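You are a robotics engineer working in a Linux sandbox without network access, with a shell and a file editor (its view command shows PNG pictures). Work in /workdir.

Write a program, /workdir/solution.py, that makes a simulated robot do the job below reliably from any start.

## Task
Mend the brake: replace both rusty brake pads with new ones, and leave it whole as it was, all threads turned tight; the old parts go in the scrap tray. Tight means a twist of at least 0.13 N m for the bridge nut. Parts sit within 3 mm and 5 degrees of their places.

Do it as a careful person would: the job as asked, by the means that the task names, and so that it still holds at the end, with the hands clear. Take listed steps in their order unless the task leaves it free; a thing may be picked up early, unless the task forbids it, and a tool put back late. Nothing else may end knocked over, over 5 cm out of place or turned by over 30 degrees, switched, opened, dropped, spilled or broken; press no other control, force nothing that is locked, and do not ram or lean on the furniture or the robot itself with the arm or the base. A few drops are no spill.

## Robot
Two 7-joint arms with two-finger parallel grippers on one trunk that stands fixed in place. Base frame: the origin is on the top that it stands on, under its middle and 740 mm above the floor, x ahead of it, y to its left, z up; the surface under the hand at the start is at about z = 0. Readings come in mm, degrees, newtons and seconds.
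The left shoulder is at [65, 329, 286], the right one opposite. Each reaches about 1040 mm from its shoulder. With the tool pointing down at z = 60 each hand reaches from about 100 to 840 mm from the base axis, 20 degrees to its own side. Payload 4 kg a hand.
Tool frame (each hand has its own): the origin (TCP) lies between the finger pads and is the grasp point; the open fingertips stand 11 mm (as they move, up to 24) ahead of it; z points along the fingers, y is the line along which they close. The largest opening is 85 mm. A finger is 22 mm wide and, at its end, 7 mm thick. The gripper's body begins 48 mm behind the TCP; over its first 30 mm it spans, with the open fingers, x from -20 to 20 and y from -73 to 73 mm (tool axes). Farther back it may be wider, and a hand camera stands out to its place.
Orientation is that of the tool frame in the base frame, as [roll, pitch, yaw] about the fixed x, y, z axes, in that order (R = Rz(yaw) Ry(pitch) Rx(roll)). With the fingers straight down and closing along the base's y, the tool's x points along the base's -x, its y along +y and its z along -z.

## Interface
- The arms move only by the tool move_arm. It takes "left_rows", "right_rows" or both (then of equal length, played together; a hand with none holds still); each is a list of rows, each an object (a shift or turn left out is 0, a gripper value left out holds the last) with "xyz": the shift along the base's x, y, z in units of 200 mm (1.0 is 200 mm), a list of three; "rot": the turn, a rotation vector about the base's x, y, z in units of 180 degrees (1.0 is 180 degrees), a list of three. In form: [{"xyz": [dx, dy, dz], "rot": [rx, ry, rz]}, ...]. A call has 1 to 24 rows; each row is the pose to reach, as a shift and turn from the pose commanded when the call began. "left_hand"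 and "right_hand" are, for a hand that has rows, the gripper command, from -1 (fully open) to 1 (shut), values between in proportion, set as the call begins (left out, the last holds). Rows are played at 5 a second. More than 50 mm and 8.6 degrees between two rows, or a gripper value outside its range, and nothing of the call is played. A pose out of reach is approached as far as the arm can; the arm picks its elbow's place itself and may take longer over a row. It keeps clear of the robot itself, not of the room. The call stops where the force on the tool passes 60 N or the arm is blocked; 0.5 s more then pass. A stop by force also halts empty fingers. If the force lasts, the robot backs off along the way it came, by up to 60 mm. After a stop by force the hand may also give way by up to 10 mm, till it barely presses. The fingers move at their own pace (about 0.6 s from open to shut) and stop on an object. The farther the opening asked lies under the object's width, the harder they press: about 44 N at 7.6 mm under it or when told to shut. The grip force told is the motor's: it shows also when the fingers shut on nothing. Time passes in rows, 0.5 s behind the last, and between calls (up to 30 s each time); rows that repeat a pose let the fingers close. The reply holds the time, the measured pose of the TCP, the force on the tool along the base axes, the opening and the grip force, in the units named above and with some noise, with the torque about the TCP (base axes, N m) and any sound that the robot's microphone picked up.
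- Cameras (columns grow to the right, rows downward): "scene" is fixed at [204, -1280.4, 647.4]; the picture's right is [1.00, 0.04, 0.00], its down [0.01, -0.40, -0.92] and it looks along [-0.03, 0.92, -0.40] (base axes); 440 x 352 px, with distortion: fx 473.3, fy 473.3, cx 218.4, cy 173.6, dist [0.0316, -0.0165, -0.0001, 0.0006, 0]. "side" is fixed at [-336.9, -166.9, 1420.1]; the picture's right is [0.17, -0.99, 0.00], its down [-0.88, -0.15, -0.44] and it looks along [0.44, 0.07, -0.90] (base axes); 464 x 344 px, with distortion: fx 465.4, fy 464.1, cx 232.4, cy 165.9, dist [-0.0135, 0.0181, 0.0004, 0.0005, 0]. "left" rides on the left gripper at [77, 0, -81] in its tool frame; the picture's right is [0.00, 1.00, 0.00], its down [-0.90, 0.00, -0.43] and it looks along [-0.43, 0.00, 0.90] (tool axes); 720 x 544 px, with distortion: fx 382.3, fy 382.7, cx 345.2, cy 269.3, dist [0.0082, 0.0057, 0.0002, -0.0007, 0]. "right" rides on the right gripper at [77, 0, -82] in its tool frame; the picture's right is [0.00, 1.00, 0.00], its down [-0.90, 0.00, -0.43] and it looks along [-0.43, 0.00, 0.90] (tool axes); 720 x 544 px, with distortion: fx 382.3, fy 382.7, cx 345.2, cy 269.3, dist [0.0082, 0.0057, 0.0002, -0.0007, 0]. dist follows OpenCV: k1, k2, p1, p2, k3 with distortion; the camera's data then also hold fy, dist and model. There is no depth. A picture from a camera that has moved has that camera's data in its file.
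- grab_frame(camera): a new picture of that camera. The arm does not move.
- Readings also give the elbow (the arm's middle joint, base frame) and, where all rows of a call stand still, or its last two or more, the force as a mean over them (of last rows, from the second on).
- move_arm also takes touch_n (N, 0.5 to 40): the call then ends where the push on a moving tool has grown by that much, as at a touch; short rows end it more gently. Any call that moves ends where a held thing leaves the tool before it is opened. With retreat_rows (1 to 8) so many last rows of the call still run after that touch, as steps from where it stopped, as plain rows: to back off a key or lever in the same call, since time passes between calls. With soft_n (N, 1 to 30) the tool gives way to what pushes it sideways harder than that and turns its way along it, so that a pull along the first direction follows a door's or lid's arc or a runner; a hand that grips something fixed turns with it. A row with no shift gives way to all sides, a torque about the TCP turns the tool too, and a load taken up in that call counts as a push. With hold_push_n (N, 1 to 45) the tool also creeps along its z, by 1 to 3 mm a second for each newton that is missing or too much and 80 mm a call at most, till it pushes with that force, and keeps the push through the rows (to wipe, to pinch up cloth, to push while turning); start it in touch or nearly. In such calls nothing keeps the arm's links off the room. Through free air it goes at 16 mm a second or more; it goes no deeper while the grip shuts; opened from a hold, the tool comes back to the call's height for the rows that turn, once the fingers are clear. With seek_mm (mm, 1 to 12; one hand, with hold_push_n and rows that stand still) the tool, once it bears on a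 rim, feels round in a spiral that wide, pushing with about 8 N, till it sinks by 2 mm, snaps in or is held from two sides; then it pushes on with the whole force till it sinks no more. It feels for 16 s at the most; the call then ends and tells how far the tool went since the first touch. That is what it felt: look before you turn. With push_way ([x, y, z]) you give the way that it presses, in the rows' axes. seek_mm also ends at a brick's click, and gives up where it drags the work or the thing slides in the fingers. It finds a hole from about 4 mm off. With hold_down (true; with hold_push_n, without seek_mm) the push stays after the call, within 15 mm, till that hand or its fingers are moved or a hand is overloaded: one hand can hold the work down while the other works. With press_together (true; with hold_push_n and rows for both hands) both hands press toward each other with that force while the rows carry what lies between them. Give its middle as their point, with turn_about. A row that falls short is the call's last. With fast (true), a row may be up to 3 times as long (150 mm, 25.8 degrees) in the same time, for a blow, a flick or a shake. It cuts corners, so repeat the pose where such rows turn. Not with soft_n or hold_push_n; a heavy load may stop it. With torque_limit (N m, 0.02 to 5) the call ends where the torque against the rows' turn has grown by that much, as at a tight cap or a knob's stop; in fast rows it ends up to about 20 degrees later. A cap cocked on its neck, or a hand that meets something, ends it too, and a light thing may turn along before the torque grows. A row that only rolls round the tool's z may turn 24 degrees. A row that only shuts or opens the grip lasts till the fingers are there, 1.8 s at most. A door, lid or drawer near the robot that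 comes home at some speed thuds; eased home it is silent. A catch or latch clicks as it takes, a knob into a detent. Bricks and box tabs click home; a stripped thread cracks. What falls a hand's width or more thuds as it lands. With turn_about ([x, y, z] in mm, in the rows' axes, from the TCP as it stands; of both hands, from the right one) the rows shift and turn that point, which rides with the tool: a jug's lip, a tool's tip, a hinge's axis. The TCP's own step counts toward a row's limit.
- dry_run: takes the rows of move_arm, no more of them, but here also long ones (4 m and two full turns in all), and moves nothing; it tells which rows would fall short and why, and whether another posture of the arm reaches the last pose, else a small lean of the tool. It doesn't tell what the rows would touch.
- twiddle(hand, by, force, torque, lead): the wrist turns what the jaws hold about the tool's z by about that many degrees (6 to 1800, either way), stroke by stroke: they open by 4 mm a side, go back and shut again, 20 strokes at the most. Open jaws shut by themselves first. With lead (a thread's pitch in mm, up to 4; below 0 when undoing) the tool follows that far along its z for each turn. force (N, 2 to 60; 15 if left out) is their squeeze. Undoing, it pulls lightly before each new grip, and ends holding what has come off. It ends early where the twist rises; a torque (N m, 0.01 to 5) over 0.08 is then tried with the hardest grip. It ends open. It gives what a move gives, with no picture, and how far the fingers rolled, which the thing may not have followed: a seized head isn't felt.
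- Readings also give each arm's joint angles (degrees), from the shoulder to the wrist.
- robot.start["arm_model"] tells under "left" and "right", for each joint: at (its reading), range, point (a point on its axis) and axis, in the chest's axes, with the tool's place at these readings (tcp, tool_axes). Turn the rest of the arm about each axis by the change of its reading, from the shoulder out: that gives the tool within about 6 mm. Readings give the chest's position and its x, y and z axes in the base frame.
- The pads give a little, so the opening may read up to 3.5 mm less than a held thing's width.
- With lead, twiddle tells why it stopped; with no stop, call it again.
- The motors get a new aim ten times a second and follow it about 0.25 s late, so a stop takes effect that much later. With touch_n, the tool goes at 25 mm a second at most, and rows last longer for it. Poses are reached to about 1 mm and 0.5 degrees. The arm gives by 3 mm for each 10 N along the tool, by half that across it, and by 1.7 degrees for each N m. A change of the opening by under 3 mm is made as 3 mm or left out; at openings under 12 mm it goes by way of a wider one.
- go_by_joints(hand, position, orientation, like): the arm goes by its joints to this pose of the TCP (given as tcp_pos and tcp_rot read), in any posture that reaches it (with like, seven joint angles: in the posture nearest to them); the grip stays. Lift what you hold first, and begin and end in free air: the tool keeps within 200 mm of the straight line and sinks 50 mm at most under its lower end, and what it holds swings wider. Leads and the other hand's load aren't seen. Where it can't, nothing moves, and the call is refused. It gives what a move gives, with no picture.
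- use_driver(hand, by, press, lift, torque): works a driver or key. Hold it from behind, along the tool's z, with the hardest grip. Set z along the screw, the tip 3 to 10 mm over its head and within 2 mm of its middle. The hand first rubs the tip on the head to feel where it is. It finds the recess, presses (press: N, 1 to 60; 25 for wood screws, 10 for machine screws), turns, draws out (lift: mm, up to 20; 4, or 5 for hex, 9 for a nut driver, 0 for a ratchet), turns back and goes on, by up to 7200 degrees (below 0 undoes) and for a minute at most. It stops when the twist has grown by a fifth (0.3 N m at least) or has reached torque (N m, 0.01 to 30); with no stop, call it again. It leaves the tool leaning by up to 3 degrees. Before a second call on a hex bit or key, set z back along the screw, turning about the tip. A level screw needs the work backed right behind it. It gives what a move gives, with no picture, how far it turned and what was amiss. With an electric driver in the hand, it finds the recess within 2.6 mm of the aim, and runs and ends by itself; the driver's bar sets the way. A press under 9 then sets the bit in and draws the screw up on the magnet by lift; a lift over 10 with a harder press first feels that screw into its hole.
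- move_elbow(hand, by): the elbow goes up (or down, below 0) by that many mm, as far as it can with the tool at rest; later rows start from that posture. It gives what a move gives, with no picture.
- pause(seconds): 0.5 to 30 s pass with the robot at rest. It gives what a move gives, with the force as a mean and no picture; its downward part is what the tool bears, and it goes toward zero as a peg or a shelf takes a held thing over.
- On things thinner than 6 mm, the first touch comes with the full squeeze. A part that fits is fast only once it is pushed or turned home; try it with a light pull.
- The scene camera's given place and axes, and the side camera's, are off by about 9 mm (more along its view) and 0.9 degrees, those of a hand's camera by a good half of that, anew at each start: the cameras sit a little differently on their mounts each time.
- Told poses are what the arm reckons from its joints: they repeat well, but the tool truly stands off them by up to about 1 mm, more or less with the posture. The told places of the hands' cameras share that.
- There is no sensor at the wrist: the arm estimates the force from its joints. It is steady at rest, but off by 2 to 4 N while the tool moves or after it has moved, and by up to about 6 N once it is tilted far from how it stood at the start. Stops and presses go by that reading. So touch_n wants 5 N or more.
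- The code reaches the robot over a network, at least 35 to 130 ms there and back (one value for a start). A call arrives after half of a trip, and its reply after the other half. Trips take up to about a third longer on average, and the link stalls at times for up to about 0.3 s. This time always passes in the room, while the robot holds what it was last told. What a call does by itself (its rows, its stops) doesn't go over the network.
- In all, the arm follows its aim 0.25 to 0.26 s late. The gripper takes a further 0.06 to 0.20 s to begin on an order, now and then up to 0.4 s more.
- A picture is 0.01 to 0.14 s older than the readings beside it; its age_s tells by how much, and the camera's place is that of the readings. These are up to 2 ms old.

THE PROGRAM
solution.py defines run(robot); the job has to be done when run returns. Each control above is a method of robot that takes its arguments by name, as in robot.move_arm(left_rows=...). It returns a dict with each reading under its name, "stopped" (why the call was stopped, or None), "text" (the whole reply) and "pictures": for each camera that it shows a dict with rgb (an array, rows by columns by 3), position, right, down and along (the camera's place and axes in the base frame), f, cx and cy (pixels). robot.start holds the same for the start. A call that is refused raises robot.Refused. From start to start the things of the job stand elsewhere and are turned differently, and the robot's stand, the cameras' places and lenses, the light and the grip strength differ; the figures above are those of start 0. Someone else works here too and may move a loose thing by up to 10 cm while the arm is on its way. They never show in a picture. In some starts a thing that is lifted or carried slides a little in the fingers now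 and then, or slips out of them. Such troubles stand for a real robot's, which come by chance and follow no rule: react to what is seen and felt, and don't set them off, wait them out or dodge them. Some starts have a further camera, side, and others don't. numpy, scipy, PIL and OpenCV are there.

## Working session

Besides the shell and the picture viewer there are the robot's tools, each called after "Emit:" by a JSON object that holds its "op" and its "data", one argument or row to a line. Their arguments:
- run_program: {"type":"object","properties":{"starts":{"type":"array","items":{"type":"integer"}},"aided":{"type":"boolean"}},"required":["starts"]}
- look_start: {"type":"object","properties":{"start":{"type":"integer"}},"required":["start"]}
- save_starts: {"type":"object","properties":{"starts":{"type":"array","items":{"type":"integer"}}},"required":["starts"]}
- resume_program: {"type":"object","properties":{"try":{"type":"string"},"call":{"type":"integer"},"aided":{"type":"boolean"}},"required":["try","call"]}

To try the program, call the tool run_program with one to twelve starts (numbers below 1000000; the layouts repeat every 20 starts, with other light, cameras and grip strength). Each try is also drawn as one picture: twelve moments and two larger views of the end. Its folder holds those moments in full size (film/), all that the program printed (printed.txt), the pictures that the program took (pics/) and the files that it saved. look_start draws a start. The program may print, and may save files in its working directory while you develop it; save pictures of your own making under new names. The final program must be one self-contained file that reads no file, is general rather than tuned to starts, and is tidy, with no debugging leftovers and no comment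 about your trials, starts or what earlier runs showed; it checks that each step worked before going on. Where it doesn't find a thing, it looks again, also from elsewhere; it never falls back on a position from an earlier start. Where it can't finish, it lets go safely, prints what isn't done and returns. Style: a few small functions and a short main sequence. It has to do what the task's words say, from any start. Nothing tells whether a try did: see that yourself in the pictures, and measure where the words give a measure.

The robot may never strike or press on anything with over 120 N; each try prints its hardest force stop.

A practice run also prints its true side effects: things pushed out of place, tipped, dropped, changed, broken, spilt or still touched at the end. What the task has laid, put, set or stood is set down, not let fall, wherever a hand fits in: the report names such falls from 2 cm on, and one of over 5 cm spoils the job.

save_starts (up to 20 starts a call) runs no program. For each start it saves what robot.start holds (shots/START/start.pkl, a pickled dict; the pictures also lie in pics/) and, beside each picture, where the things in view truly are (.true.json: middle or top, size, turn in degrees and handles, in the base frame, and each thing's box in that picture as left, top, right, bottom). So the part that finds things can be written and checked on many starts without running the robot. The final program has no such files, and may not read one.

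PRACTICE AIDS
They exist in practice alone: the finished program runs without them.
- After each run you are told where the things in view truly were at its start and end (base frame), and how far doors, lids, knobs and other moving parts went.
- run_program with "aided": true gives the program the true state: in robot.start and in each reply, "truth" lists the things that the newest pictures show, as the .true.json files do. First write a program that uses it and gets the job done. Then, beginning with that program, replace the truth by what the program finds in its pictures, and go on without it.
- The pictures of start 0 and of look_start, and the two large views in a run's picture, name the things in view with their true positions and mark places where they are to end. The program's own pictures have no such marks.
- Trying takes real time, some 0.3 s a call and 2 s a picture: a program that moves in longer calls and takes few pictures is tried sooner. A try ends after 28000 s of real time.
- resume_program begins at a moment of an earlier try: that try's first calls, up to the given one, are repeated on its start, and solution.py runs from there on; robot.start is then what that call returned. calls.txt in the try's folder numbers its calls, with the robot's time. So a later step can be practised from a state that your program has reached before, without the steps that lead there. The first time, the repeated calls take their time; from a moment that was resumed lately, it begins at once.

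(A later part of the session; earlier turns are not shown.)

View /workdir/runs/024_start30/film.png

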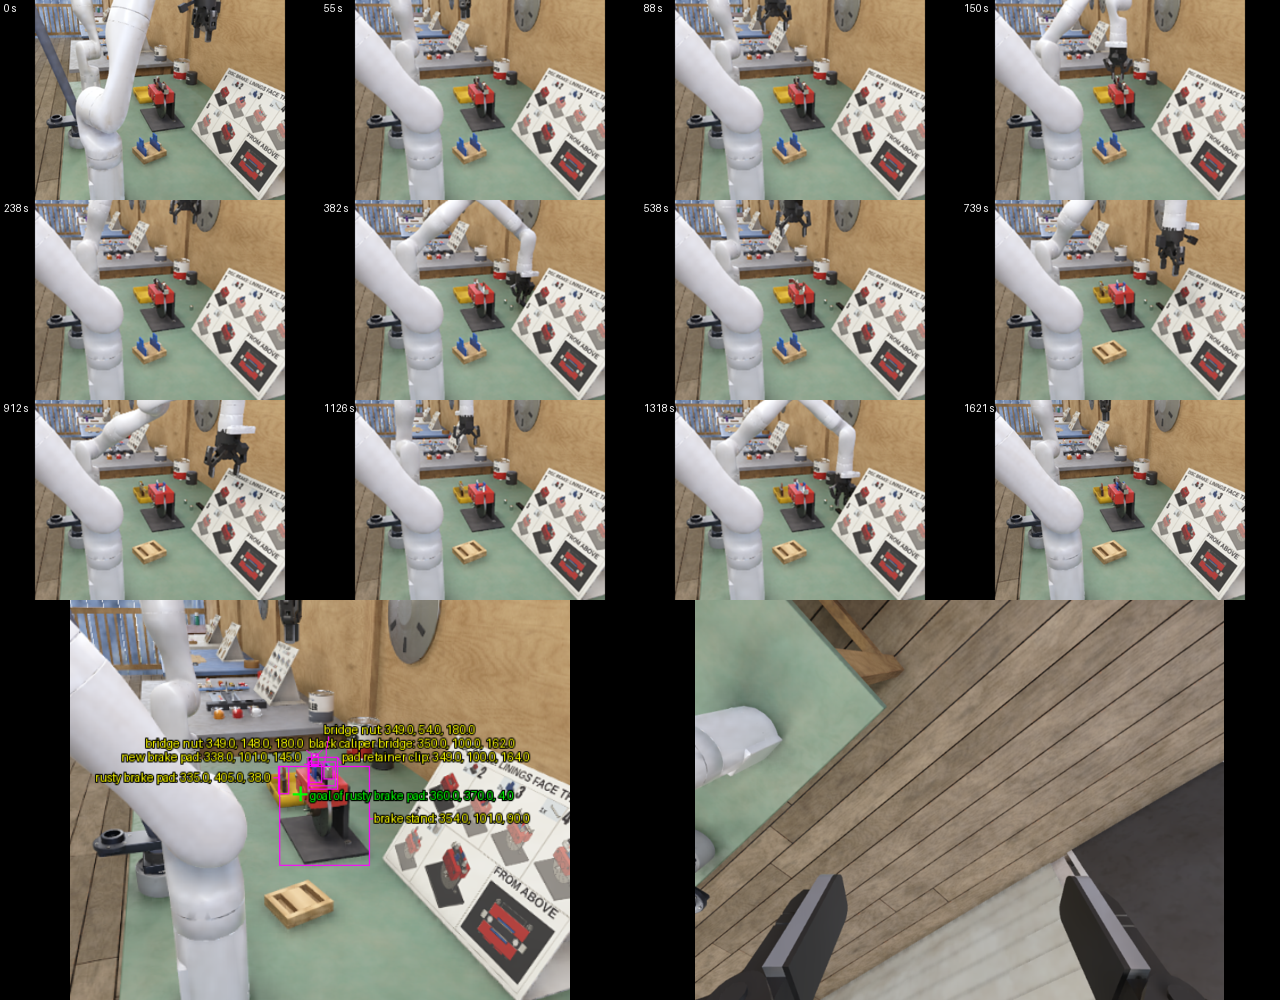

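```bash
cd /workdir; ls; ls src; wc -l src/*; cat build.sh; cat tq.py; cat tr.sh
```

```text
aided.py
build.sh
collect_tail.py
crop.py
dev.py
ev.py
final.py
lib0.py
lib1.py
mont.py
pics
pr.sh
probe1.py
probe2.py
runs
shots
showfit.py
slips.py
slips2.py
solution.py
src
src_v1
start0
sub.py
t1.py
t10.py
t11.py
t12.py
t13.py
t14.py
t15.py
t16.py
t17.py
t18.py
t19.py
t2.py
t20.py
t21.py
t22.py
t23.py
t3.py
t4.py
t5.py
t6.py
t7.py
t8.py
t9.py
tq.py
tr.sh
v
a_geom.py
b_shapes.py
c_fit.py
d_find.py
e_arm.py
f_bench.py
g_job.py
z_dev.py
   81 src/a_geom.py
  224 src/b_shapes.py
  141 src/c_fit.py
  103 src/d_find.py
  173 src/e_arm.py
  290 src/f_bench.py
  411 src/g_job.py
  131 src/z_dev.py
 1554 total
cd /workdir; cat src/[a-g]_*.py > final.py; if [ "$1" = final ]; then cp final.py solution.py; else cat final.py src/z_dev.py > solution.py; fi; python3 -c "import ast;ast.parse(open('solution.py').read())"; wc -l solution.py
import pickle,sys,numpy as np
for run in sys.argv[1:]:
    L=pickle.load(open(f'runs/{run}/log.pkl','rb')); E=L['events']; print('==',run, 'grip force',max(e['r'].get('left_gripper_force',0) for e in E))
    on=False; line=''
    for e in E:
        r=e['r']
        if 'left_tcp_pos' not in r: continue
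        tz,w,y=r['left_wrist_torque'][2],r['left_gripper_width'],(r['left_tcp_rot'][2]-180+180)%360-180
        if 'torque' in (r['stopped'] or ''): on=True; line+=f"\n#{e['n']} STOP y{y:.0f} z{r['left_tcp_pos'][2]:.1f} w{w} T{tz}"; continue
        if not on: continue
        if e['k']=='pause': line+=f" {tz:.2f}"
        else:
            rows=e['kw'].get('left_rows')
            if rows and (rows[0]>3 or abs(rows[1]['xyz'][2])>.1): on=False; continue
            line+=f" |y{y:.0f} w{w} {tz:.2f}"
    print(line)
# tr.sh RUN from to  : trace between two sim times
awk -v a=$2 -v b=$3 '$1>=a && $1<=b' /workdir/runs/$1/trace.txt | grep -vE "  fit brake|  dry |search .* \[\]$|q0.00 " | cut -c1-${4:-165}
```

```bash
cd /workdir/src; cat e_arm.py
```

```text
# ---------------------------------------------------------------- moving an arm

CROSSING = 235


class Arm:
    def __init__(self, robot, side, readings):
        self.robot, self.side, self.readings = robot, side, readings
        self.sign = 1 if side == 'left' else -1
        self.shoulder = np.add(readings['arm_model'][side]['point'][1], readings['chest position'])
        picture, camera = readings['pictures'][side], np.eye(4)
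        camera[:3] = np.column_stack([picture[key] for key in ('right', 'down', 'along', 'position')])
        self.mount = inv(self.pose) @ moved(step_of(camera))
        self.calibrated, self.resting, self.load = False, False, None

    def read(self, name):
        return np.array(self.readings[f'{self.side}_{name}'], float)

    @property
    def pose(self):
        turn = Rotation.from_euler('xyz', self.read('tcp_rot'), degrees=True).as_rotvec(degrees=True)
        return moved(np.r_[self.read('tcp_pos'), turn])

    @property
    def opening(self):
        return float(self.read('gripper_width'))

    def look(self):
        return View(self.robot.grab_frame(camera=self.side)['pictures'][self.side], self)

    def bearing(self, pose):
        x, y = place(pose, WRIST)[:2] - self.shoulder[:2]
        return np.degrees(np.arctan2(y, x))

    def twist(self, pose):
        """How far the wrist is rolled from the middle of its range in this pose."""
        return wrap(heading_of(pose) - self.bearing(pose))

    def strain(self, pose):
        """How awkward a pose is for this arm; infinite where it is out of reach."""
        wrist, twist = place(pose, WRIST) - self.shoulder, abs(self.twist(pose))
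        to_other = norm(place(pose, WRIST)[:2] - self.shoulder[:2] * (1, -1))
        if not 245 < norm(wrist) < 728 or norm(wrist[:2]) < 150 or to_other < 130:
            return np.inf
        cramped = max(0, 270 - norm(wrist[:2])) + max(0, 220 - to_other)
        return max(0, norm(wrist) - 690) + cramped + max(twist / 20, twist - 115)

    def path(self, goals, stride=48, swing=8.2):
        """Poses along straight lines through the goals, turning the way that the wrist has room for."""
        start, poses = self.pose, []
        rolled = -self.sign * self.read('joint angles')[6]
        twist = rolled + wrap(self.twist(start) - rolled)
        for goal in goals:
            turn = wrap(heading_of(goal) - heading_of(start))
            twist += turn - wrap(self.bearing(goal) - self.bearing(start))
            if abs(twist) > 185 and (abs(turn) > 35 or apart(goal, start) > 60):
                turn, twist = turn - 360 * np.sign(twist), twist - 360 * np.sign(twist)
            shift, lean = goal[:3, 3] - start[:3, 3], step_of(at(yaw=-turn) @ goal @ inv(start))[3:]
            count = int(max(norm(shift) / stride, np.hypot(turn, norm(lean)) / swing)) + 1
            for share in np.arange(1, count + 1) / count:
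                poses.append(at(yaw=turn * share) @ moved(np.r_[0, 0, 0, lean * share]) @ start)
                poses[-1][:3, 3] = start[:3, 3] + shift * share
            start = goal
        return poses

    def steps_to(self, poses):
        here = self.pose
        return [np.r_[pose[:3, 3] - here[:3, 3], step_of(pose @ inv(here))[3:]] for pose in poses]

    def rows(self, steps):
        return {f'{self.side}_rows': [{'xyz': (s[:3] / 200).tolist(), 'rot': (s[3:] / 180).tolist()} for s in steps]}

    def play(self, steps, opening=None, **limits):
        """Play one call. Tells whether it was stopped; raises if the load is lost."""
        if opening is not None:
            limits[f'{self.side}_hand'] = float(np.clip(1 - 2 * opening / 85, -1, 1))
        width = self.opening
        try:
            self.readings.update(self.robot.move_arm(**self.rows(steps), **limits))
        except self.robot.Refused as refusal:
            raise Trouble(f'a move was refused: {refusal}')
        stopped = self.readings['stopped']
        if self.load and (self.opening < width / 2 or 'left the tool' in (stopped or '')):
            part, self.load = self.load, None
            part.lose()
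            raise Trouble(f'the {part.name} slipped out of the fingers')
        return bool(stopped)

    def reaches(self, goals):
        rows = self.rows(self.steps_to(self.path(goals, 400, 60)))
        try:
            return 'every row is in reach' in self.robot.dry_run(**rows)['text']
        except self.robot.Refused:
            return False

    def go(self, *goals, opening=None, slack=4):
        poses = self.path(goals)
        while poses:
            now, poses = poses[:21], poses[21:]
            stopped = self.play(self.steps_to(now), opening)
            miss = self.steps_to(now[-1:])[0]
            if stopped and slack < 10 or norm(miss[:3]) > slack or norm(miss[3:]) > slack:
                raise Trouble(f'the {self.side} arm did not get to {now[-1][:3, 3].round()}')

    def clear(self, pose, load=()):
        """This pose, raised where need be till the fingers and these points in them pass over all on the table."""
        lowest = place(pose, [(0, 0, 25), *load])[:, 2].min()
        return above(pose, max(0, CROSSING - lowest))

    def route(self, start, goal, load=()):
        """Up, across and down."""
        if apart(start, goal) < 15:
            return [goal]
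        raised = [(self.clear(pose, load), pose) for pose in (start, goal)]
        return [high for high, pose in raised if high[2, 3] > pose[2, 3] + 2] + [goal]

    @property
    def load_points(self):
        return place(self.load.offset, corners(self.load.shape)) if self.load else ()

    def travel(self, goal, opening=None):
        self.go(*self.route(self.pose, goal, self.load_points), opening=opening)

    def shift(self, rise=0., turn=0., wait=0, hold=0, **options):
        """Move along and about the vertical, standing still for some rows before or after."""
        count = int(abs(turn) / 23.5) + 1
        shares = [0] * wait + list(np.arange(1, count + 1) / count) + [1] * hold
        return self.play([share * np.array([0, 0, rise, 0, 0, turn]) for share in shares], **options)

    def feel_to(self, height, force, stride=4, line=(0, 0, 1)):
        """Move along a line to this height of the TCP, or till something stops it twice. Gives the height left."""
        for _ in range(5):
            before = self.pose[2, 3]
            way = np.r_[line, 0, 0, 0] * (height - before) / line[2]
            count = min(int(norm(way) / stride) + 1, 23)
            self.play(np.linspace(way / count, way, count), touch_n=force)
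            if abs(self.pose[2, 3] - height) < 1.5 or abs(self.pose[2, 3] - before) < 1:
                break
        return abs(height - self.pose[2, 3])

    def grip(self, opening):
        self.shift(opening=opening)
        return self.opening

    def rise(self, height):
        """Go up to this height, drawing the hand in where it would be out of reach there."""
        if self.pose[2, 3] < height - 2:
            goal = above(self.pose, height - self.pose[2, 3])
            wrist = place(goal, WRIST) - self.shoulder
            share = np.sqrt(700 ** 2 - wrist[2] ** 2) / norm(wrist[:2])
            self.go(at(*wrist[:2] * min(0, share - 1)) @ goal, slack=200)

    def unwind(self):
        """Go by the joints to a plain posture, high over the table."""
        self.rise(380)
        try:
            self.readings.update(self.robot.go_by_joints(
                hand=self.side, position=[310, self.sign * 200, 450], orientation=[180, 0, -self.sign * 25],
                like=[30, 0, 0, 85, 0, 95, 0]))
        except self.robot.Refused as refusal:
            print(refusal)

    def fold(self, resting):
        """Swing the hand over its own shoulder, out of the other arm's way or back to the table."""
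        way = [tool(x, self.sign * y, 460, self.sign * 40) for x, y in ((290, 220), (130, 400), (-150, 640))]
        if resting and not self.resting:
            self.unwind()
            self.go(*way, slack=200)
        elif self.resting and not resting:
            self.go(*way[1::-1], slack=200)
        self.resting = resting
```

```bash
cd /workdir/src; cat g_job.py
```

```text
# ---------------------------------------------------------------- planning a move

def survey(bench):
    bench.look_down(place(bench.stand.pose, (-120, 150, 0)), 420)


def free_spots(bench, part):
    """Three places behind the brake with room for a part and the hand, the best first."""
    taken = ~bench.bare | (bench.footprints(bench.others(part)) > 0)
    low, tall = (CELL * cv2.distanceTransform((~mask).astype(np.uint8), cv2.DIST_L2, 5)
                 for mask in (taken, bench.big_things()))
    line, rated = np.linspace((-.5, 0, 0), (.5, 0, 0), 15) * part.size, []
    for x, y in itertools.product(range(-350, 0, 10), range(100, 310, 10)):
        spot = bench.stand.pose @ at(x, y)
        under = tuple(cells(place(spot, line)).T)
        rated.append((3 * min(low[under].min(), 50) + min(tall[under].min(), 100) - np.hypot(x, y) / 20, spot))
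    spots = []
    for _, spot in best(rated):
        if len(spots) < 3 and all(apart(spot, other) > 50 for other in spots):
            spots.append(spot)
    return spots


def laid_out(part, spots, lying):
    """Goals with their costs: the part lying in a given way on these spots, turned all round."""
    return [(15 * index, spot @ at(yaw=yaw) @ lying)
            for index, spot in enumerate(spots) for yaw in range(0, 360, 180 if part.long else 30)]


def righted(part):
    """A fallen part stood up. A long one, which no hold can stand up, is tipped so far that it rolls over."""
    if part.upright or not part.long:
        return part.rests[0].pose
    tipped = moved((0, 0, 0, -40, 0, 0)) @ part.rest.pose
    return above(tipped, -place(tipped, corners(part.shape))[:, 2].min())


def hindrance(bench, part, hand, opening, crowded):
    """How much is in the way of the hand in this pose; infinite if it meets the table, the wall or a known thing."""
    points = place(hand, hand_points(opening))
    if points[:, 2].min() < .5 or bench.meets_wall(hand):
        return np.inf
    column = np.vstack([points + (0, 0, rise) for rise in range(0, 121, 15)])
    column = column[column[:, 2] < 200]
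    if any(other.meets(column) for other in bench.others(part)):
        return np.inf
    share = crowded[tuple(cells(points).T)].mean() * (hand[2, 3] < 50)
    return lean_of(hand) + lean_of(hand) ** 2 / 90 + 100 * (share > 0) + 200 * share


def efforts(bench, part, poses, grips):
    """How awkward it is to have the part in each of these poses, in each of these holds, with each arm."""
    crowded = bench.big_things() & ~bench.footprints([bench.stand, bench.tray]).astype(bool)
    table = np.zeros((len(poses), len(grips), 2))
    for (i, pose), (k, hold) in itertools.product(enumerate(poses), enumerate(grips)):
        hand = pose @ hold.pose
        table[i, k] = [arm.strain(hand) + arm.strain(arm.clear(hand)) + .65 * hold.width for arm in bench.arms]
        if table[i, k].min() < np.inf:
            table[i, k] += hindrance(bench, part, hand, hold.opening, crowded)
    return table


def choose(bench, part, goals, detour=None):
    """The least awkward hold and goal that an arm can carry out. That arm is put to work.

    If a detour's cost is given, the goal may also be a free spot from which the goals are easier to reach.
    """
    held = bench.arm.load
    grips = [Hold(inv(part.offset), bench.arm.opening)] if held else part.holds
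    stops = [] if detour is None else laid_out(part, free_spots(bench, part), part.rest.pose)
    costs, poses = zip(*goals, *stops)
    ends = efforts(bench, part, poses, grips) + np.array(costs)[:, None, None]
    for end, pose in zip(ends, poses):
        end[[hold.spare for hold in grips]] += np.inf if pose[2, 3] > 100 else 60
    for stop in ends[len(goals):]:
        stop += detour + (stop + ends[:len(goals)].min(0)).min()
    totals = ends + efforts(bench, part, [part.pose], grips) + (0, 40 * (bench.arm is bench.arms[0]))
    for index in np.argsort(totals.min((0, 1))):
        arm, table = bench.arms[index], totals[..., index]
        if table.min() < np.inf and (arm is bench.arm or not held):
            bench.use(arm)
            for hold, goal in ranked(table, grips, poses)[:50]:
                start, load = part.pose @ hold.pose, place(inv(hold.pose), corners(part.shape))
                if bench.can_go(arm.route(arm.pose, start) + arm.route(start, goal @ hold.pose, load)):
                    return hold, goal
    if not held:
        part.lose()
    raise Trouble(f'no arm finds a way to move the {part.name}')


def ranked(table, grips, poses):
    """The holds and goals in the order of their costs, with no more than eight goals for a hold."""
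    pairs = [(-table[i, k], hold, poses[i]) for k, hold in enumerate(grips) for i in table[:, k].argsort()[:8]]
    return [(hold, pose) for rating, hold, pose in best(pairs) if rating > -np.inf]


# ---------------------------------------------------------------- handling parts

def take(bench, part, hold):
    """Feel the way down to a part, looking again as it comes nearer, and shut the fingers on it."""
    arm, short = bench.arm, hold.pose @ at(z=-25)
    arm.travel(above(part.pose @ short, 85), hold.opening)
    for height, lower in ((83, 15), (13, 0)):
        bench.track(arm.look(), part)
        arm.go(above(part.pose @ short, height))
        if arm.feel_to((part.pose @ short)[2, 3] + lower, 10, 5) > 3:
            break
    else:
        goal = part.pose @ hold.pose
        if arm.feel_to(goal[2, 3], 10, 5, goal[:3, 2]) < 2:
            arm.go(goal)
            arm.grip(0)
            if any(abs(arm.opening - other.width) < min(2.5, other.width * .7) for other in part.holds):
                return
    part.lose()
    raise Trouble(f'the fingers did not shut squarely on the {part.name}')


def release(arm, part):
    arm.load = None
    part.put(part.pose)
    arm.grip(arm.opening + PLAY)
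    back = arm.pose @ at(z=-20)
    arm.go(back, above(back, 30))


def lift(bench, part):
    """Draw a part straight up till it is clear of everything, and see how it hangs."""
    arm, height = bench.arm, max(25, part.depth + 12) if part.pose[2, 3] > 100 else 25
    part.put(part.pose, arm)
    arm.load = part
    if arm.feel_to(arm.pose[2, 3] + height, 15, 5) > 3:
        release(arm, part)
        part.lose()
        raise Trouble(f'the {part.name} does not come free')
    arm.go(arm.clear(arm.pose, arm.load_points))
    bench.track_load(arm.look())


def set_down(bench, part, goal):
    arm = bench.arm
    arm.travel(above(goal @ inv(part.offset), 60))
    view = arm.look()
    bench.track_load(view)
    holder = bench.tray if bench.in_tray(part, goal) else None
    if holder:
        bench.track(view, holder)
    target = goal @ inv(part.offset)
    arm.go(above(target, 22))
    arm.feel_to(target[2, 3] - 6, 5)
    if arm.pose[2, 3] > target[2, 3] + 19:
        raise Trouble(f'something is in the way of the {part.name}')
    release(arm, part)
    part.put(goal, holder)
    part.seat = None
    if part.level:
        bench.track(arm.look(), part)
    else:
        part.lose()


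def move(bench, part, goals, detour=None):
    hold, goal = choose(bench, part, goals, detour)
    take(bench, part, hold)
    lift(bench, part)
    set_down(bench, part, goal)


def put_away(bench, part):
    """Set the part in the fingers down on a free spot."""
    set_down(bench, part, choose(bench, part, laid_out(part, free_spots(bench, part), part.rest.pose))[1])


def tell_ends(bench, nut):
    """Look at a lying nut from both ends, as far as there is room, to tell its bore from its dome."""
    arm = bench.arm
    for hand in [nut.base(nut.pose) @ at(yaw=heading) @ tool(20, 0, 55) for heading in ALONG]:
        effort = efforts(bench, nut, [nut.pose], [Hold(inv(nut.pose) @ hand, 73)])[0, 0, bench.arms.index(arm)]
        if nut.lead < .3 and effort < 140 and bench.can_go(arm.route(arm.pose, hand)):
            arm.travel(above(hand, 60), 85)
            arm.feel_to(hand[2, 3], 10, 5)
            bench.track(arm.look(), nut, may_turn=True)
    return nut.lead > .15


def fetch(bench, part, seat):
    """Take a part up, ready for a seat. If need be, first stand it up or move it to a better place."""
    seats = [(0, goal) for goal in part.turns(bench.stand.pose @ seat)]
    for _ in range(5):
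        bench.find(part)
        ready = part.upright and part.level
        if not ready:
            survey(bench)
        unsure = part.shape is NUT and not part.upright and not tell_ends(bench, part)
        goals = seats if ready else laid_out(part, free_spots(bench, part), righted(part))
        hold, goal = choose(bench, part, goals, -1000 if unsure else 100)
        take(bench, part, hold)
        lift(bench, part)
        if goal[2, 3] > 100:
            return hold, inv(bench.stand.pose) @ goal
        set_down(bench, part, goal)
    raise Trouble(f'the {part.name} cannot be brought to its seat')


def aim(bench, part):
    """Hold a part straight over its seat, going by how both lie in the picture."""
    arm = bench.arm
    for gap, look in ((22, True), (5, True), (3, False), (3, False)):
        arm.travel(above(bench.stand.pose @ part.seat @ inv(part.offset), part.depth + gap))
        if look:
            view = arm.look()
            bench.track(view, bench.stand)
            bench.track_load(view)


def insert(bench, part, seat):
    """Lower a held part into its seat on the brake, feeling round for it if it bears on a rim."""
    arm, play, part.seat = bench.arm, np.clip(part.depth / 7, 2.5, 6), seat
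    for _ in range(3):
        aim(bench, part)
        home = (bench.stand.pose @ seat @ inv(part.offset))[2, 3]
        arm.feel_to(home - play - 2, 6)
        if arm.pose[2, 3] > home + play:
            arm.shift(hold=2, hold_push_n=8, seek_mm=3, push_way=[0, 0, -1])
            arm.feel_to(home - play - 2, 6)
        if arm.pose[2, 3] < home + play:
            return
        arm.feel_to(home + part.depth + 12, 15)
    raise Trouble(f'the {part.name} does not go into its seat')


# ---------------------------------------------------------------- turning the nuts

PITCH, STROKE = 1.25, 240
TIGHT = .13


def follow(bench, nut, hold):
    """Note how the nut in the fingers stands on its stud."""
    pose = inv(bench.stand.pose) @ bench.arm.pose @ inv(hold.pose)
    nut.put(bench.stand.pose @ pose, bench.stand)
    nut.seat = at(nut.seat[0, 3], 0, min(pose[2, 3], NUT_FREE), yaw_of(pose))


def comes_away(arm):
    """Whether the nut in the fingers follows a light pull."""
    arm.shift(hold=2)
    before = arm.read('force')[2]
    arm.shift(3.5, hold=2)
    if before - arm.read('force')[2] < 4.5:
        return True
    arm.shift(-3.5)
    return False


def regrip(arm, hold, turn, rise=0):
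    arm.shift(rise, turn, wait=4, opening=hold.opening)
    if arm.grip(0) < hold.width - 2:
        raise Trouble('the nut is gone from between the fingers')


def unscrew(bench, nut, hold):
    arm = bench.arm
    for _ in range(14):
        if arm.shift(PITCH * STROKE / 360, STROKE):
            raise Trouble('the nut does not turn')
        follow(bench, nut, hold)
        if nut.pose[2, 3] > NUT_FREE + .3 and comes_away(arm):
            return follow(bench, nut, hold)
        regrip(arm, hold, -STROKE)
    raise Trouble('the nut does not come off')


def tighten(arm, hold):
    """Turn on in small steps till the wrist feels well over the twist asked for."""
    arm.shift(hold=5, opening=hold.opening)
    arm.shift(hold=2)
    idle, twists = arm.read('wrist_torque')[2], [0]
    arm.grip(0)
    for _ in range(6):
        arm.shift(turn=-3)
        twists.append(arm.read('wrist_torque')[2] - idle)
        if min(twists[-2:]) > 2 * TIGHT:
            return True
    return False


def screw_on(bench, nut, hold):
    arm = bench.arm
    start, slide = heading_of(arm.pose), (inv(nut.offset) - hold.pose)[2, 3]
    arm.load = None
    bench.seat(nut, nut.seat)
    arm.shift(-1)
    for stroke in range(14):
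        tight = arm.shift(-PITCH * STROKE / 360, -STROKE, torque_limit=.3) and tighten(arm, hold)
        if stroke:
            follow(bench, nut, hold)
        if tight and stroke < 7:
            raise Trouble('the nut jams before it is home')
        if tight:
            return
        if stroke == 1 and comes_away(arm):
            raise Trouble('the nut does not take the thread')
        regrip(arm, hold, 60 * min(5, (start - heading_of(arm.pose) + 30) % 360 // 60), -slide * (stroke == 0))
    raise Trouble('the nut does not come tight')


# ---------------------------------------------------------------- the job

def park(bench, part):
    """Take a part off the brake and lay it behind it."""
    bench.find(part)
    if part.pose[2, 3] > 100:
        survey(bench)
        move(bench, part, laid_out(part, free_spots(bench, part), part.rest.pose))


def remove_nut(bench, nut):
    bench.find(nut)
    if nut.holder is not bench.stand:
        return park(bench, nut)
    arm = bench.arms[0]
    bench.use(arm)
    survey(bench)
    hold = min(nut.rest.holds[:6], key=lambda hold: abs(arm.twist(nut.pose @ hold.pose) + STROKE / 2))
    take(bench, nut, hold)
    unscrew(bench, nut, hold)
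    lift(bench, nut)
    put_away(bench, nut)


def scrap(bench, pad):
    bench.find(bench.tray)
    bench.find(pad)
    if not bench.in_tray(pad, pad.pose):
        goals = []
        for spot in (bench.tray.pose @ at(x, y, 4) for x in (-35, 35) for y in (-22, 22)):
            cost = 4 * max(0, 65 - min(apart(spot, p.pose) for p in bench.others(pad) if p is not bench.tray))
            goals += [(cost, spot @ at(yaw=yaw) @ rest.pose) for yaw in (0, 180) for rest in (pad.rest, pad.rests[0])]
        move(bench, pad, goals, 200)
    if not bench.in_tray(pad, pad.pose):
        raise Trouble('the rusty pad is not yet in the tray')


def mount(bench, part, seat):
    """Put a part in its seat. If it then doesn't look right, it is taken from there and put in once more."""
    first_time = part.holder is not bench.stand
    _, seat = fetch(bench, part, seat)
    insert(bench, part, seat)
    release(bench.arm, part)
    bench.seat(part, seat)
    if first_time and not bench.sits(bench.arm.look(), part):
        raise Trouble(f'the {part.name} does not seem to sit in its seat')


def mount_nut(bench, nut, x):
    remove_nut(bench, nut)
    bench.use(bench.arms[0])
    hold, _ = fetch(bench, nut, at(x, 0, NUT_FREE))
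    arm, stud = bench.arm, bench.stand.pose @ at(x)
    insert(bench, nut, at(x, 0, NUT_FREE, arm.bearing(stud) + STROKE / 2 - heading_of(stud @ hold.pose)))
    screw_on(bench, nut, hold)
    release(arm, nut)
    bench.seat(nut, nut.seat)


def get_clear(bench):
    """Let go of what isn't carried, rise, and lay down what is."""
    arm = bench.arm
    if not arm.load:
        arm.grip(max(arm.opening, 8) + PLAY)
    arm.feel_to(max(arm.pose[2, 3], 280), 20, 10)
    arm.unwind()
    if bench.stand.offset is not None:
        bench.find(bench.stand)
    if arm.load:
        survey(bench)
        put_away(bench, arm.load)


def attempt(bench, step, *args):
    """Do a step, starting it afresh after each trouble. Tells whether it got done."""
    for tries in range(8):
        try:
            if tries:
                get_clear(bench)
            step(bench, *args)
            return True
        except Trouble as trouble:
            print(trouble)
            if isinstance(trouble, Missing):
                break
    return False


def run(robot):
    bench = Bench(robot)
    steps = [('find the brake', Bench.use, bench.arms[0]),
             *[(f'find the {part.name}', Bench.find, part) for part in (*bench.new_pads, bench.tray)],
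             *[('take off a nut', remove_nut, nut) for nut in bench.nuts],
             ('take off the bridge', park, bench.bridge), ('take off the clip', park, bench.clip),
             *[('scrap a rusty pad', scrap, pad) for pad in bench.old_pads],
             *[('put in a new pad', mount, pad, seat) for pad, seat in zip(bench.new_pads, PAD_SEATS)],
             ('put on the clip', mount, bench.clip, CLIP_SEAT), ('put on the bridge', mount, bench.bridge, BRIDGE_SEAT),
             *[('screw on a nut', mount_nut, nut, x) for nut, x in zip(bench.nuts, STUDS)]]
    while steps and attempt(bench, *steps[0][1:]):
        steps.pop(0)
    attempt(bench, get_clear)
    print('not done: ' + ', '.join(step[0] for step in steps) if steps else 'the brake is mended')
```

```bash
cd /workdir/src; cat f_bench.py
```

```text
# ---------------------------------------------------------------- the bench: knowing where things are

LEVEL = (3, 3, .5, 0, 0, 4)
GOOD, LIKELY, SURE, MOST_LEAD = .45, .85, 1.2, .4
WALL, WORK_AREA = 415, np.array([(-400, -150), (330, 300)])
CELL, MAP_CORNER, MAP_SIZE = 5, np.array([-200, -700]), (220, 280)


def cells(points):
    """The row and column of each point on the map of the table."""
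    return ((np.asarray(points)[..., :2] - MAP_CORNER) / CELL).round().astype(int).clip(0, np.subtract(MAP_SIZE, 1))


def best(found):
    return sorted(found, key=lambda item: -item[0])


class Bench:
    def __init__(self, robot):
        readings = dict(robot.start)
        self.arms = [Arm(robot, side, readings) for side in ('left', 'right')]
        self.stand = Part('brake', 'red', STAND, (0, 360, []))
        self.tray = Part('scrap tray', 'yellow', TRAY, (0, 180, []), body=TRAY_WALLS)
        self.nuts, self.bridge, self.clip = [make_nut(), make_nut()], make_bridge(), make_clip()
        self.old_pads = [make_pad('rusty pad', 'rust') for _ in range(2)]
        self.new_pads = [make_pad('new pad', 'blue') for _ in range(2)]
        self.parts = [self.stand, self.tray, self.bridge, self.clip, *self.nuts, *self.old_pads, *self.new_pads]
        self.bare = np.zeros(MAP_SIZE, bool)

    def others(self, part):
        return [p for p in self.parts if p.known and p is not part and (part.known or p.holder is not part)]

    def seat(self, part, seat):
        part.seat, part.lead = seat, MOST_LEAD
        part.put(self.stand.pose @ seat, self.stand)

    def match(self, view, part, pose, spans=(5, 5, 0, 0, 0, 4), spread=LEVEL, frame=None):
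        """Fit a part near a pose; gives how well it fits, and the pose."""
        view.hiders[1:] = [(p.body, p.pose) for p in self.others(part)]
        frame = part.base(pose) if frame is None else frame
        return fit([view], part.shape, sweep(view, part.shape, pose, frame, spans), frame, spread)

    def refit(self, view, part):
        """Fit a part about where it was. It is turned end for end once the views so far favour that."""
        def rate(found):
            return found[0] + cover(view, part, found[1]) / 2

        if part.rest.period == 60:
            slack = .01 if part.holder is self.stand else 4
            spans, spread = (slack, slack, 0, 0, 0, 10), (slack, slack, .4, 0, 0, 20)
            return max((self.match(view, part, part.pose @ at(yaw=yaw), spans, spread) for yaw in (0, -20, 20)),
                       key=rate)
        fits = [self.match(view, part, pose) for pose in part.either_way(part.pose)[:1 + part.movable]]
        rates = [bore(view, found[1]) if part.shape is NUT else rate(found) for found in fits]
        lead = part.lead + rates[0] - rates[-1]
        part.lead = min(abs(lead), MOST_LEAD)
        return fits[0 if lead >= 0 else -1]

    def track(self, view, part, may_turn=False):
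        """Update the pose of a part from a view. It is a trouble if it no longer lies about as it did."""
        if part.holder:
            self.track(view, part.holder)
        seated, before = part.holder is self.stand, part.pose
        if seated and part.shape is not NUT:
            return
        quality, pose = self.refit(view, part)
        score = quality + cover(view, part, pose)
        if quality < .6 and score < SURE and not seated:
            near = part.base(before)[:3, 3]
            for rival, other in self.search(view, part, near, 150, part.rests, near[2:], 0)[:1]:
                if rival > max(LIKELY, score + .2) and not part.same(other, pose):
                    quality = score = 0
        if quality > GOOD or score > LIKELY:
            part.put(pose, part.holder)
        elif not seated and (part.shape is not NUT or score < .6):
            part.lose()
        if not part.known or not (may_turn or part.same(before, part.pose)):
            raise Trouble(f'the {part.name} does not lie as it did')

    def track_load(self, view):
        """Update how the carried part sits in the fingers, in which it may have slid down or drooped."""
        arm, part = self.arm, self.arm.load
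        frame = at(*arm.pose[:3, 3], heading_of(arm.pose))
        lever = place(inv(frame) @ part.pose, corners(part.shape[:1]).mean(0))[0]
        spans, spread = (2, 0, 2, 0, 4, 0), (1, .3, 2, .3, 3, .3)
        if part.shape is NUT:
            spans, spread = (0, 0, 2, 0, 0, 0), (.2, .2, 2, 0, 0, 0)
        fits = [self.match(view, part, nudged(part.pose, frame, (0, 0, -slide, 0, droop * np.sign(lever), 0)),
                           spans, spread, frame)
                for slide in (0, -4, 4, -8, 8, 12, 16) for droop in (0, 8)[:1 + (abs(lever) > 20)]]
        quality, pose = max(fits, key=lambda f: f[0] + .1 * (f is fits[0]))
        if quality > GOOD:
            part.put(pose, arm)

    def sits(self, view, part):
        """Whether a view shows a part down in its seat, neither gone nor standing proud."""
        self.track(view, self.stand)
        home, *proud = [self.match(view, part, above(part.pose, gap), (1, 1, 0, 0, 0, 0), (1, 1, 1, 0, 0, 1))[0]
                        for gap in (0, 8, 16)]
        return home > max(.35, max(proud) - .15)

    def search(self, view, part, near, reach, rests, floors=(0, 154), play=5):
        """Look for a part near a place, within some play of these floors. Gives scores and poses, the best first."""
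        def wanted(spot):
            on_stand = spot[2] < 154 or norm(spot[:2] - self.stand.pose[:2, 3]) < 90
            return on_stand and norm(spot[:2] - near[:2]) < reach and self.beyond(spot) < 110

        view.hiders[1:] = [(p.body, p.pose) for p in self.others(part)]
        slack, found = [min(5, part.size / 16)] * 2, []
        for floor in floors[:1 + part.movable]:
            for score, guess in best(guesses(view, part, rests, floor, wanted))[:8]:
                tilt = [10 * (part.tilt(guess) > 3)] * 2
                for pose in part.either_way(guess)[:2 - any(tilt)] if score > .2 else ():
                    quality, pose = self.match(view, part, pose, (*slack, 0, 0, 0, 8), (*slack, play, *tilt, 5))
                    found.append((quality + cover(view, part, pose), pose))
        return best(found)

    def nearest_inside(self, point):
        """The place nearest to a point in the area round the brake where the hands may roam."""
        return place(self.stand.pose, (*place(inv(self.stand.pose), point)[:2].clip(*WORK_AREA), 0))[:2]

    def beyond(self, point):
        return 0 if self.stand.offset is None else norm(point[:2] - self.nearest_inside(point))

    def in_tray(self, part, pose):
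        return self.tray.known and all(np.abs(place(inv(self.tray.pose), part.base(pose)[:3, 3])) < (79, 59, 30))

    def floors(self, part, pose):
        """The heights of all that a part may lie on at this place."""
        x, y, _ = place(inv(self.stand.pose), part.base(pose)[:3, 3])
        if part.movable and abs(x) < 110 and -70 < y < 80:
            return 7.5, 154
        if part.movable and self.in_tray(part, pose):
            return 4,
        return (0, 8, 22) if part in self.new_pads else (0,)

    def fit_both(self, views, part, pose):
        """Fit a part to two views, lying level on some floor or else askew. Gives a score and the pose."""
        starts = [pose, max((self.match(views[1], part, pose, (span, span, 0, 0, 0, 0)) for span in (1, 5, 12)),
                            key=lambda f: f[0] + cover(views[1], part, f[1]))[1]]
        tilt = 10 * (part.shape is not NUT and part.movable)
        spread = (5, 5, 20, tilt * (not part.long or part.tilt(pose) > 3), tilt, 5)
        rival, askew = fit(views, part.shape, pose, part.base(pose), spread, starts=starts)
        base = part.base(askew)
        gap = min((base[2, 3] - floor for floor in self.floors(part, askew)), key=abs)
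        base[2, 3] -= gap
        quality, pose = fit(views, part.shape, base @ part.rest_of(askew).pose, base, (3, 3, 0, 0, 0, 4))
        lowest = place(askew, corners(part.shape))[:, 2].min()
        if part.movable and rival > quality + .12 and lowest > -5 and (gap > 8 or part.tilt(askew) > 4):
            quality, pose = rival, askew
        else:
            quality = max(quality, rival - .02 * abs(gap) - .02 * part.tilt(askew))
        return quality + np.mean([cover(view, part, pose) for view in views]), pose

    def measure(self, part, near):
        """Look closer at a part from two sides. Gives a score and its pose."""
        views, found = [self.look_down(near, 290, side) for side in (50, -50)], (0, at(*near))
        for margin, rests in [(0, part.rests), (.2, part.tumbles())][:1 + (part.movable and part.shape is not NUT)]:
            if found[0] < SURE:
                roughs = self.search(views[0], part, near, 60, rests)
                fits = [self.fit_both(views, part, pose) for _, pose in roughs[:6]]
                found = best([found] + [fitted for fitted in fits if fitted[0] > found[0] + margin])[0]
        return found

    def meets_wall(self, pose):
        return place(inv(self.stand.pose) @ pose, hand_points(85))[:, 1].max() > WALL

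    def can_go(self, goals):
        return not any(map(self.meets_wall, self.arm.path(goals))) and self.arm.reaches(goals)

    def look_down(self, point, height, aside=0):
        """A view from over a point of the table, or from as near to it as the arm gets with ease."""
        arm, spot = self.arm, self.nearest_inside(point)
        for share in (0, .2, .4, .6, 1) * 2:
            x, y = spot + share * ((330, arm.sign * 70) - spot) + aside * self.stand.pose[:2, 1]
            poses = [tool(x, y, height, yaw_of(self.stand.pose) + turn) for turn in (0, 180, 90, 270)]
            for cost, pose in best((-arm.strain(pose) - 10 * (i > 1), pose) for i, pose in enumerate(poses)):
                if cost > -50 and place(inv(pose), point)[0] < 60 and self.can_go(arm.route(arm.pose, pose)):
                    arm.travel(pose, None if arm.load else 85)
                    return self.chart(arm.look())
            if share == 1:
                arm.unwind()
        return arm.look()

    def chart(self, view):
        """Note on the map where a view from high up shows bare table."""
        if view.tool[2, 3] > 350:
            points = np.c_[np.argwhere(np.ones(MAP_SIZE)) * CELL + MAP_CORNER, np.zeros(self.bare.size)]
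            ahead = place(inv(view.camera), points)[:, 2] > 100
            pixels = view.project(points)
            seen = ahead & view.shows(pixels) & ~view.hidden(points, *view.hiders[0], 2)
            self.bare[seen.reshape(MAP_SIZE)] = view.mask('green')[tuple(pixels[seen].astype(int).T[::-1])]
        return view

    def footprints(self, parts):
        outlines = [cells(place(p.pose, corners(p.shape)))[:, ::-1] for p in parts if p.known]
        return paint(np.zeros(MAP_SIZE, np.uint8), outlines, 1)

    def big_things(self):
        """The map of all that stands on the table or round it, leaving out small things."""
        _, labels, stats, _ = cv2.connectedComponentsWithStats((~self.bare).astype(np.uint8))
        return ~self.bare & (stats[labels, 4] > 250)

    def scan(self, part):
        """Look for a part where it was last, then from other places and lower down, then with the other hand."""
        places = list(place(self.stand.pose, [(230, 0, 0), (-170, 80, 0), (0, 0, 0), (0, 220, 0), (250, -100, 0),
                                              (-250, 220, 0), (-100, -130, 0)]))
        if part is self.tray:
            places.insert(0, places.pop(1))
        if part.offset is not None:
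            places.insert(0, part.pose[:3, 3])
        for arm, height in itertools.product([self.arm] if self.arm.load else self.arms_in_turn(), (400, 290)):
            self.use(arm)
            found = [(0, at())]
            for point in places:
                for score, rough in self.search(self.look_down(point, height), part, point, 500, part.rests)[:3]:
                    if score > .6 and all(apart(rough, pose) > 20 for _, pose in found):
                        found.append(self.measure(part, part.base(rough)[:3, 3]))
                    if found[-1][0] > SURE - .25 * (part.shape is NUT):
                        return found[-1][1]
            if best(found)[0][0] > LIKELY:
                return best(found)[0][1]

    def find(self, part):
        """Make sure of where a part is. One that slipped where its seat still guided it is first felt for there."""
        if part.known:
            return
        seat = None if part.seat is None else self.stand.pose @ part.seat

        def over_seat(pose, low, high):
            return seat is not None and apart(pose, seat) < 6 and low < pose[2, 3] - seat[2, 3] < high

        pose = None if over_seat(part.pose, 1, part.depth + 15) else self.scan(part)
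        if seat is not None and (pose is None or over_seat(pose, -20, 8) and part.tilt(pose) < 3):
            self.seat(part, part.seat)
        elif pose is None:
            raise Missing(f'the {part.name} is nowhere to be seen')
        else:
            part.put(pose)

    def find_brake(self):
        for x, y, heading in ((290, 20, 0), (260, 0, -90), (250, -150, -45), (280, 180, -45)):
            self.arm.travel(tool(x, y, 450, heading), 85)
            for score, pose in self.search(self.arm.look(), self.stand, (x, y), 1000, self.stand.rests)[:1]:
                if score > .85:
                    self.stand.put(pose)
                    for part, seat in zip([self.clip, self.bridge, *self.nuts, *self.old_pads],
                                          [CLIP_SEAT, BRIDGE_SEAT, *NUT_SEATS, *PAD_SEATS]):
                        self.seat(part, seat)
                    return
        raise Trouble('the brake is nowhere to be seen')

    def calibrate(self):
        """Learn how the hand's camera sits on its mount, from views of the brake all round."""
        arm, stand = self.arm, self.stand
        views, starts = [], []
        spots = sorted((stand.pose @ at(yaw=turn) @ tool(-25, 0, 275) for turn in range(0, 360, 90)), key=arm.strain)
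        spots = sorted(spots[:3], key=arm.twist, reverse=arm.twist(arm.pose) > 0)
        for spot in [above(spots[0], 110)] + spots:
            arm.travel(spot, 85)
            views.append(arm.look())
            views[-1].hiders[1:] = [(p.body, p.pose) for p in self.others(stand)]
            rough = sweep(views[-1], STAND, stand.pose, stand.pose, (16, 16, 0, 0, 0, 0))
            starts.append(self.match(views[-1], stand, rough, (4, 4, 0, 0, 0, 2), (5, 5, 6, 1, 1, 2),
                                     above(stand.pose, 154))[1])
        flat, told = at(*stand.pose[:2, 3], 0, yaw_of(stand.pose)), arm.mount
        quality, pose = fit(views, STAND, flat, flat, (20, 20, 0, 0, 0, 5), (5, 5, 6, 1, 1, 1), starts)
        if quality < .6:
            arm.mount = told
            raise Trouble(f'the views of the {arm.side} camera do not agree')
        stand.put(pose)
        arm.calibrated = True

    def arms_in_turn(self):
        return sorted(self.arms, key=lambda arm: arm is not self.arm)

    def use(self, arm):
        """Make this the working arm, the other resting. Unless it carries something, it takes a plain posture."""
        self.arms[1 - self.arms.index(arm)].fold(True)
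        self.arm = arm
        arm.fold(False)
        if not arm.load:
            arm.unwind()
        if self.stand.offset is None:
            self.find_brake()
        if not arm.calibrated:
            self.calibrate()
```

```bash
cd /workdir; python3 tq.py $(ls runs | grep ^024_) 2>&1 | cut -c1-260
```

```text
== 024_start25 grip force 47.6

#428 STOP y-133 z194.5 w17.1 T-0.37
#489 STOP y-1 z194.6 w16.8 T0.2
== 024_start26 grip force 52.5

#517 STOP y-137 z193.4 w17.0 T-0.28
#658 STOP y-148 z195.1 w17.0 T-0.47
== 024_start27 grip force 47.7

#679 STOP y-142 z193.7 w17.2 T-0.29
#746 STOP y-145 z194.2 w17.2 T-0.42
== 024_start28 grip force 38.7

#438 STOP y-133 z200.0 w16.8 T0.01
#450 STOP y108 z199.1 w16.8 T0.2
#462 STOP y110 z198.1 w16.8 T0.01
#480 STOP y59 z195.6 w16.8 T0.14
#492 STOP y101 z194.8 w16.8 T0.2
#507 STOP y119 z193.5 w17.6 T-0.44
#545 STOP y170 z201.3 w16.8 T0.09
#560 STOP y117 z200.8 w16.8 T0.15
#578 STOP y132 z199.0 w16.8 T-0.03
#596 STOP y82 z197.1 w16.8 T0.02
#611 STOP y-173 z196.4 w16.8 T-0.14
#623 STOP y106 z196.5 w17.2 T-0.49
== 024_start29 grip force 50.8

#553 STOP y149 z194.0 w18.1 T0.57
#565 STOP y-146 z192.8 w17.3 T0.47
#624 STOP y131 z197.6 w16.7 T0.22
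#639 STOP y98 z196.2 w17.3 T0.13
== 024_start30 grip force 49.4

#920 STOP y-103 z193.9 w17.2 T-0.33
#984 STOP y-114 z194.1 w16.8 T-0.23
== 024_start31 grip force 43.4

#558 STOP y-142 z194.3 w17.2 T-0.57
#622 STOP y-146 z193.7 w16.8 T-0.57
== 024_start32 grip force 46.6

#438 STOP y146 z197.4 w16.8 T0.08
#459 STOP y98 z194.6 w17.2 T-0.51
#525 STOP y-152 z194.2 w16.8 T0.04
== 024_start33 grip force 42.7

#480 STOP y-148 z194.8 w17.2 T-0.48
#538 STOP y171 z195.5 w16.8 T-0.03
#553 STOP y28 z193.9 w16.8 T-0.53
== 024_start34 grip force 46.6

#430 STOP y-131 z194.9 w17.2 T-0.5
#494 STOP y-140 z194.3 w17.2 T-0.49
```

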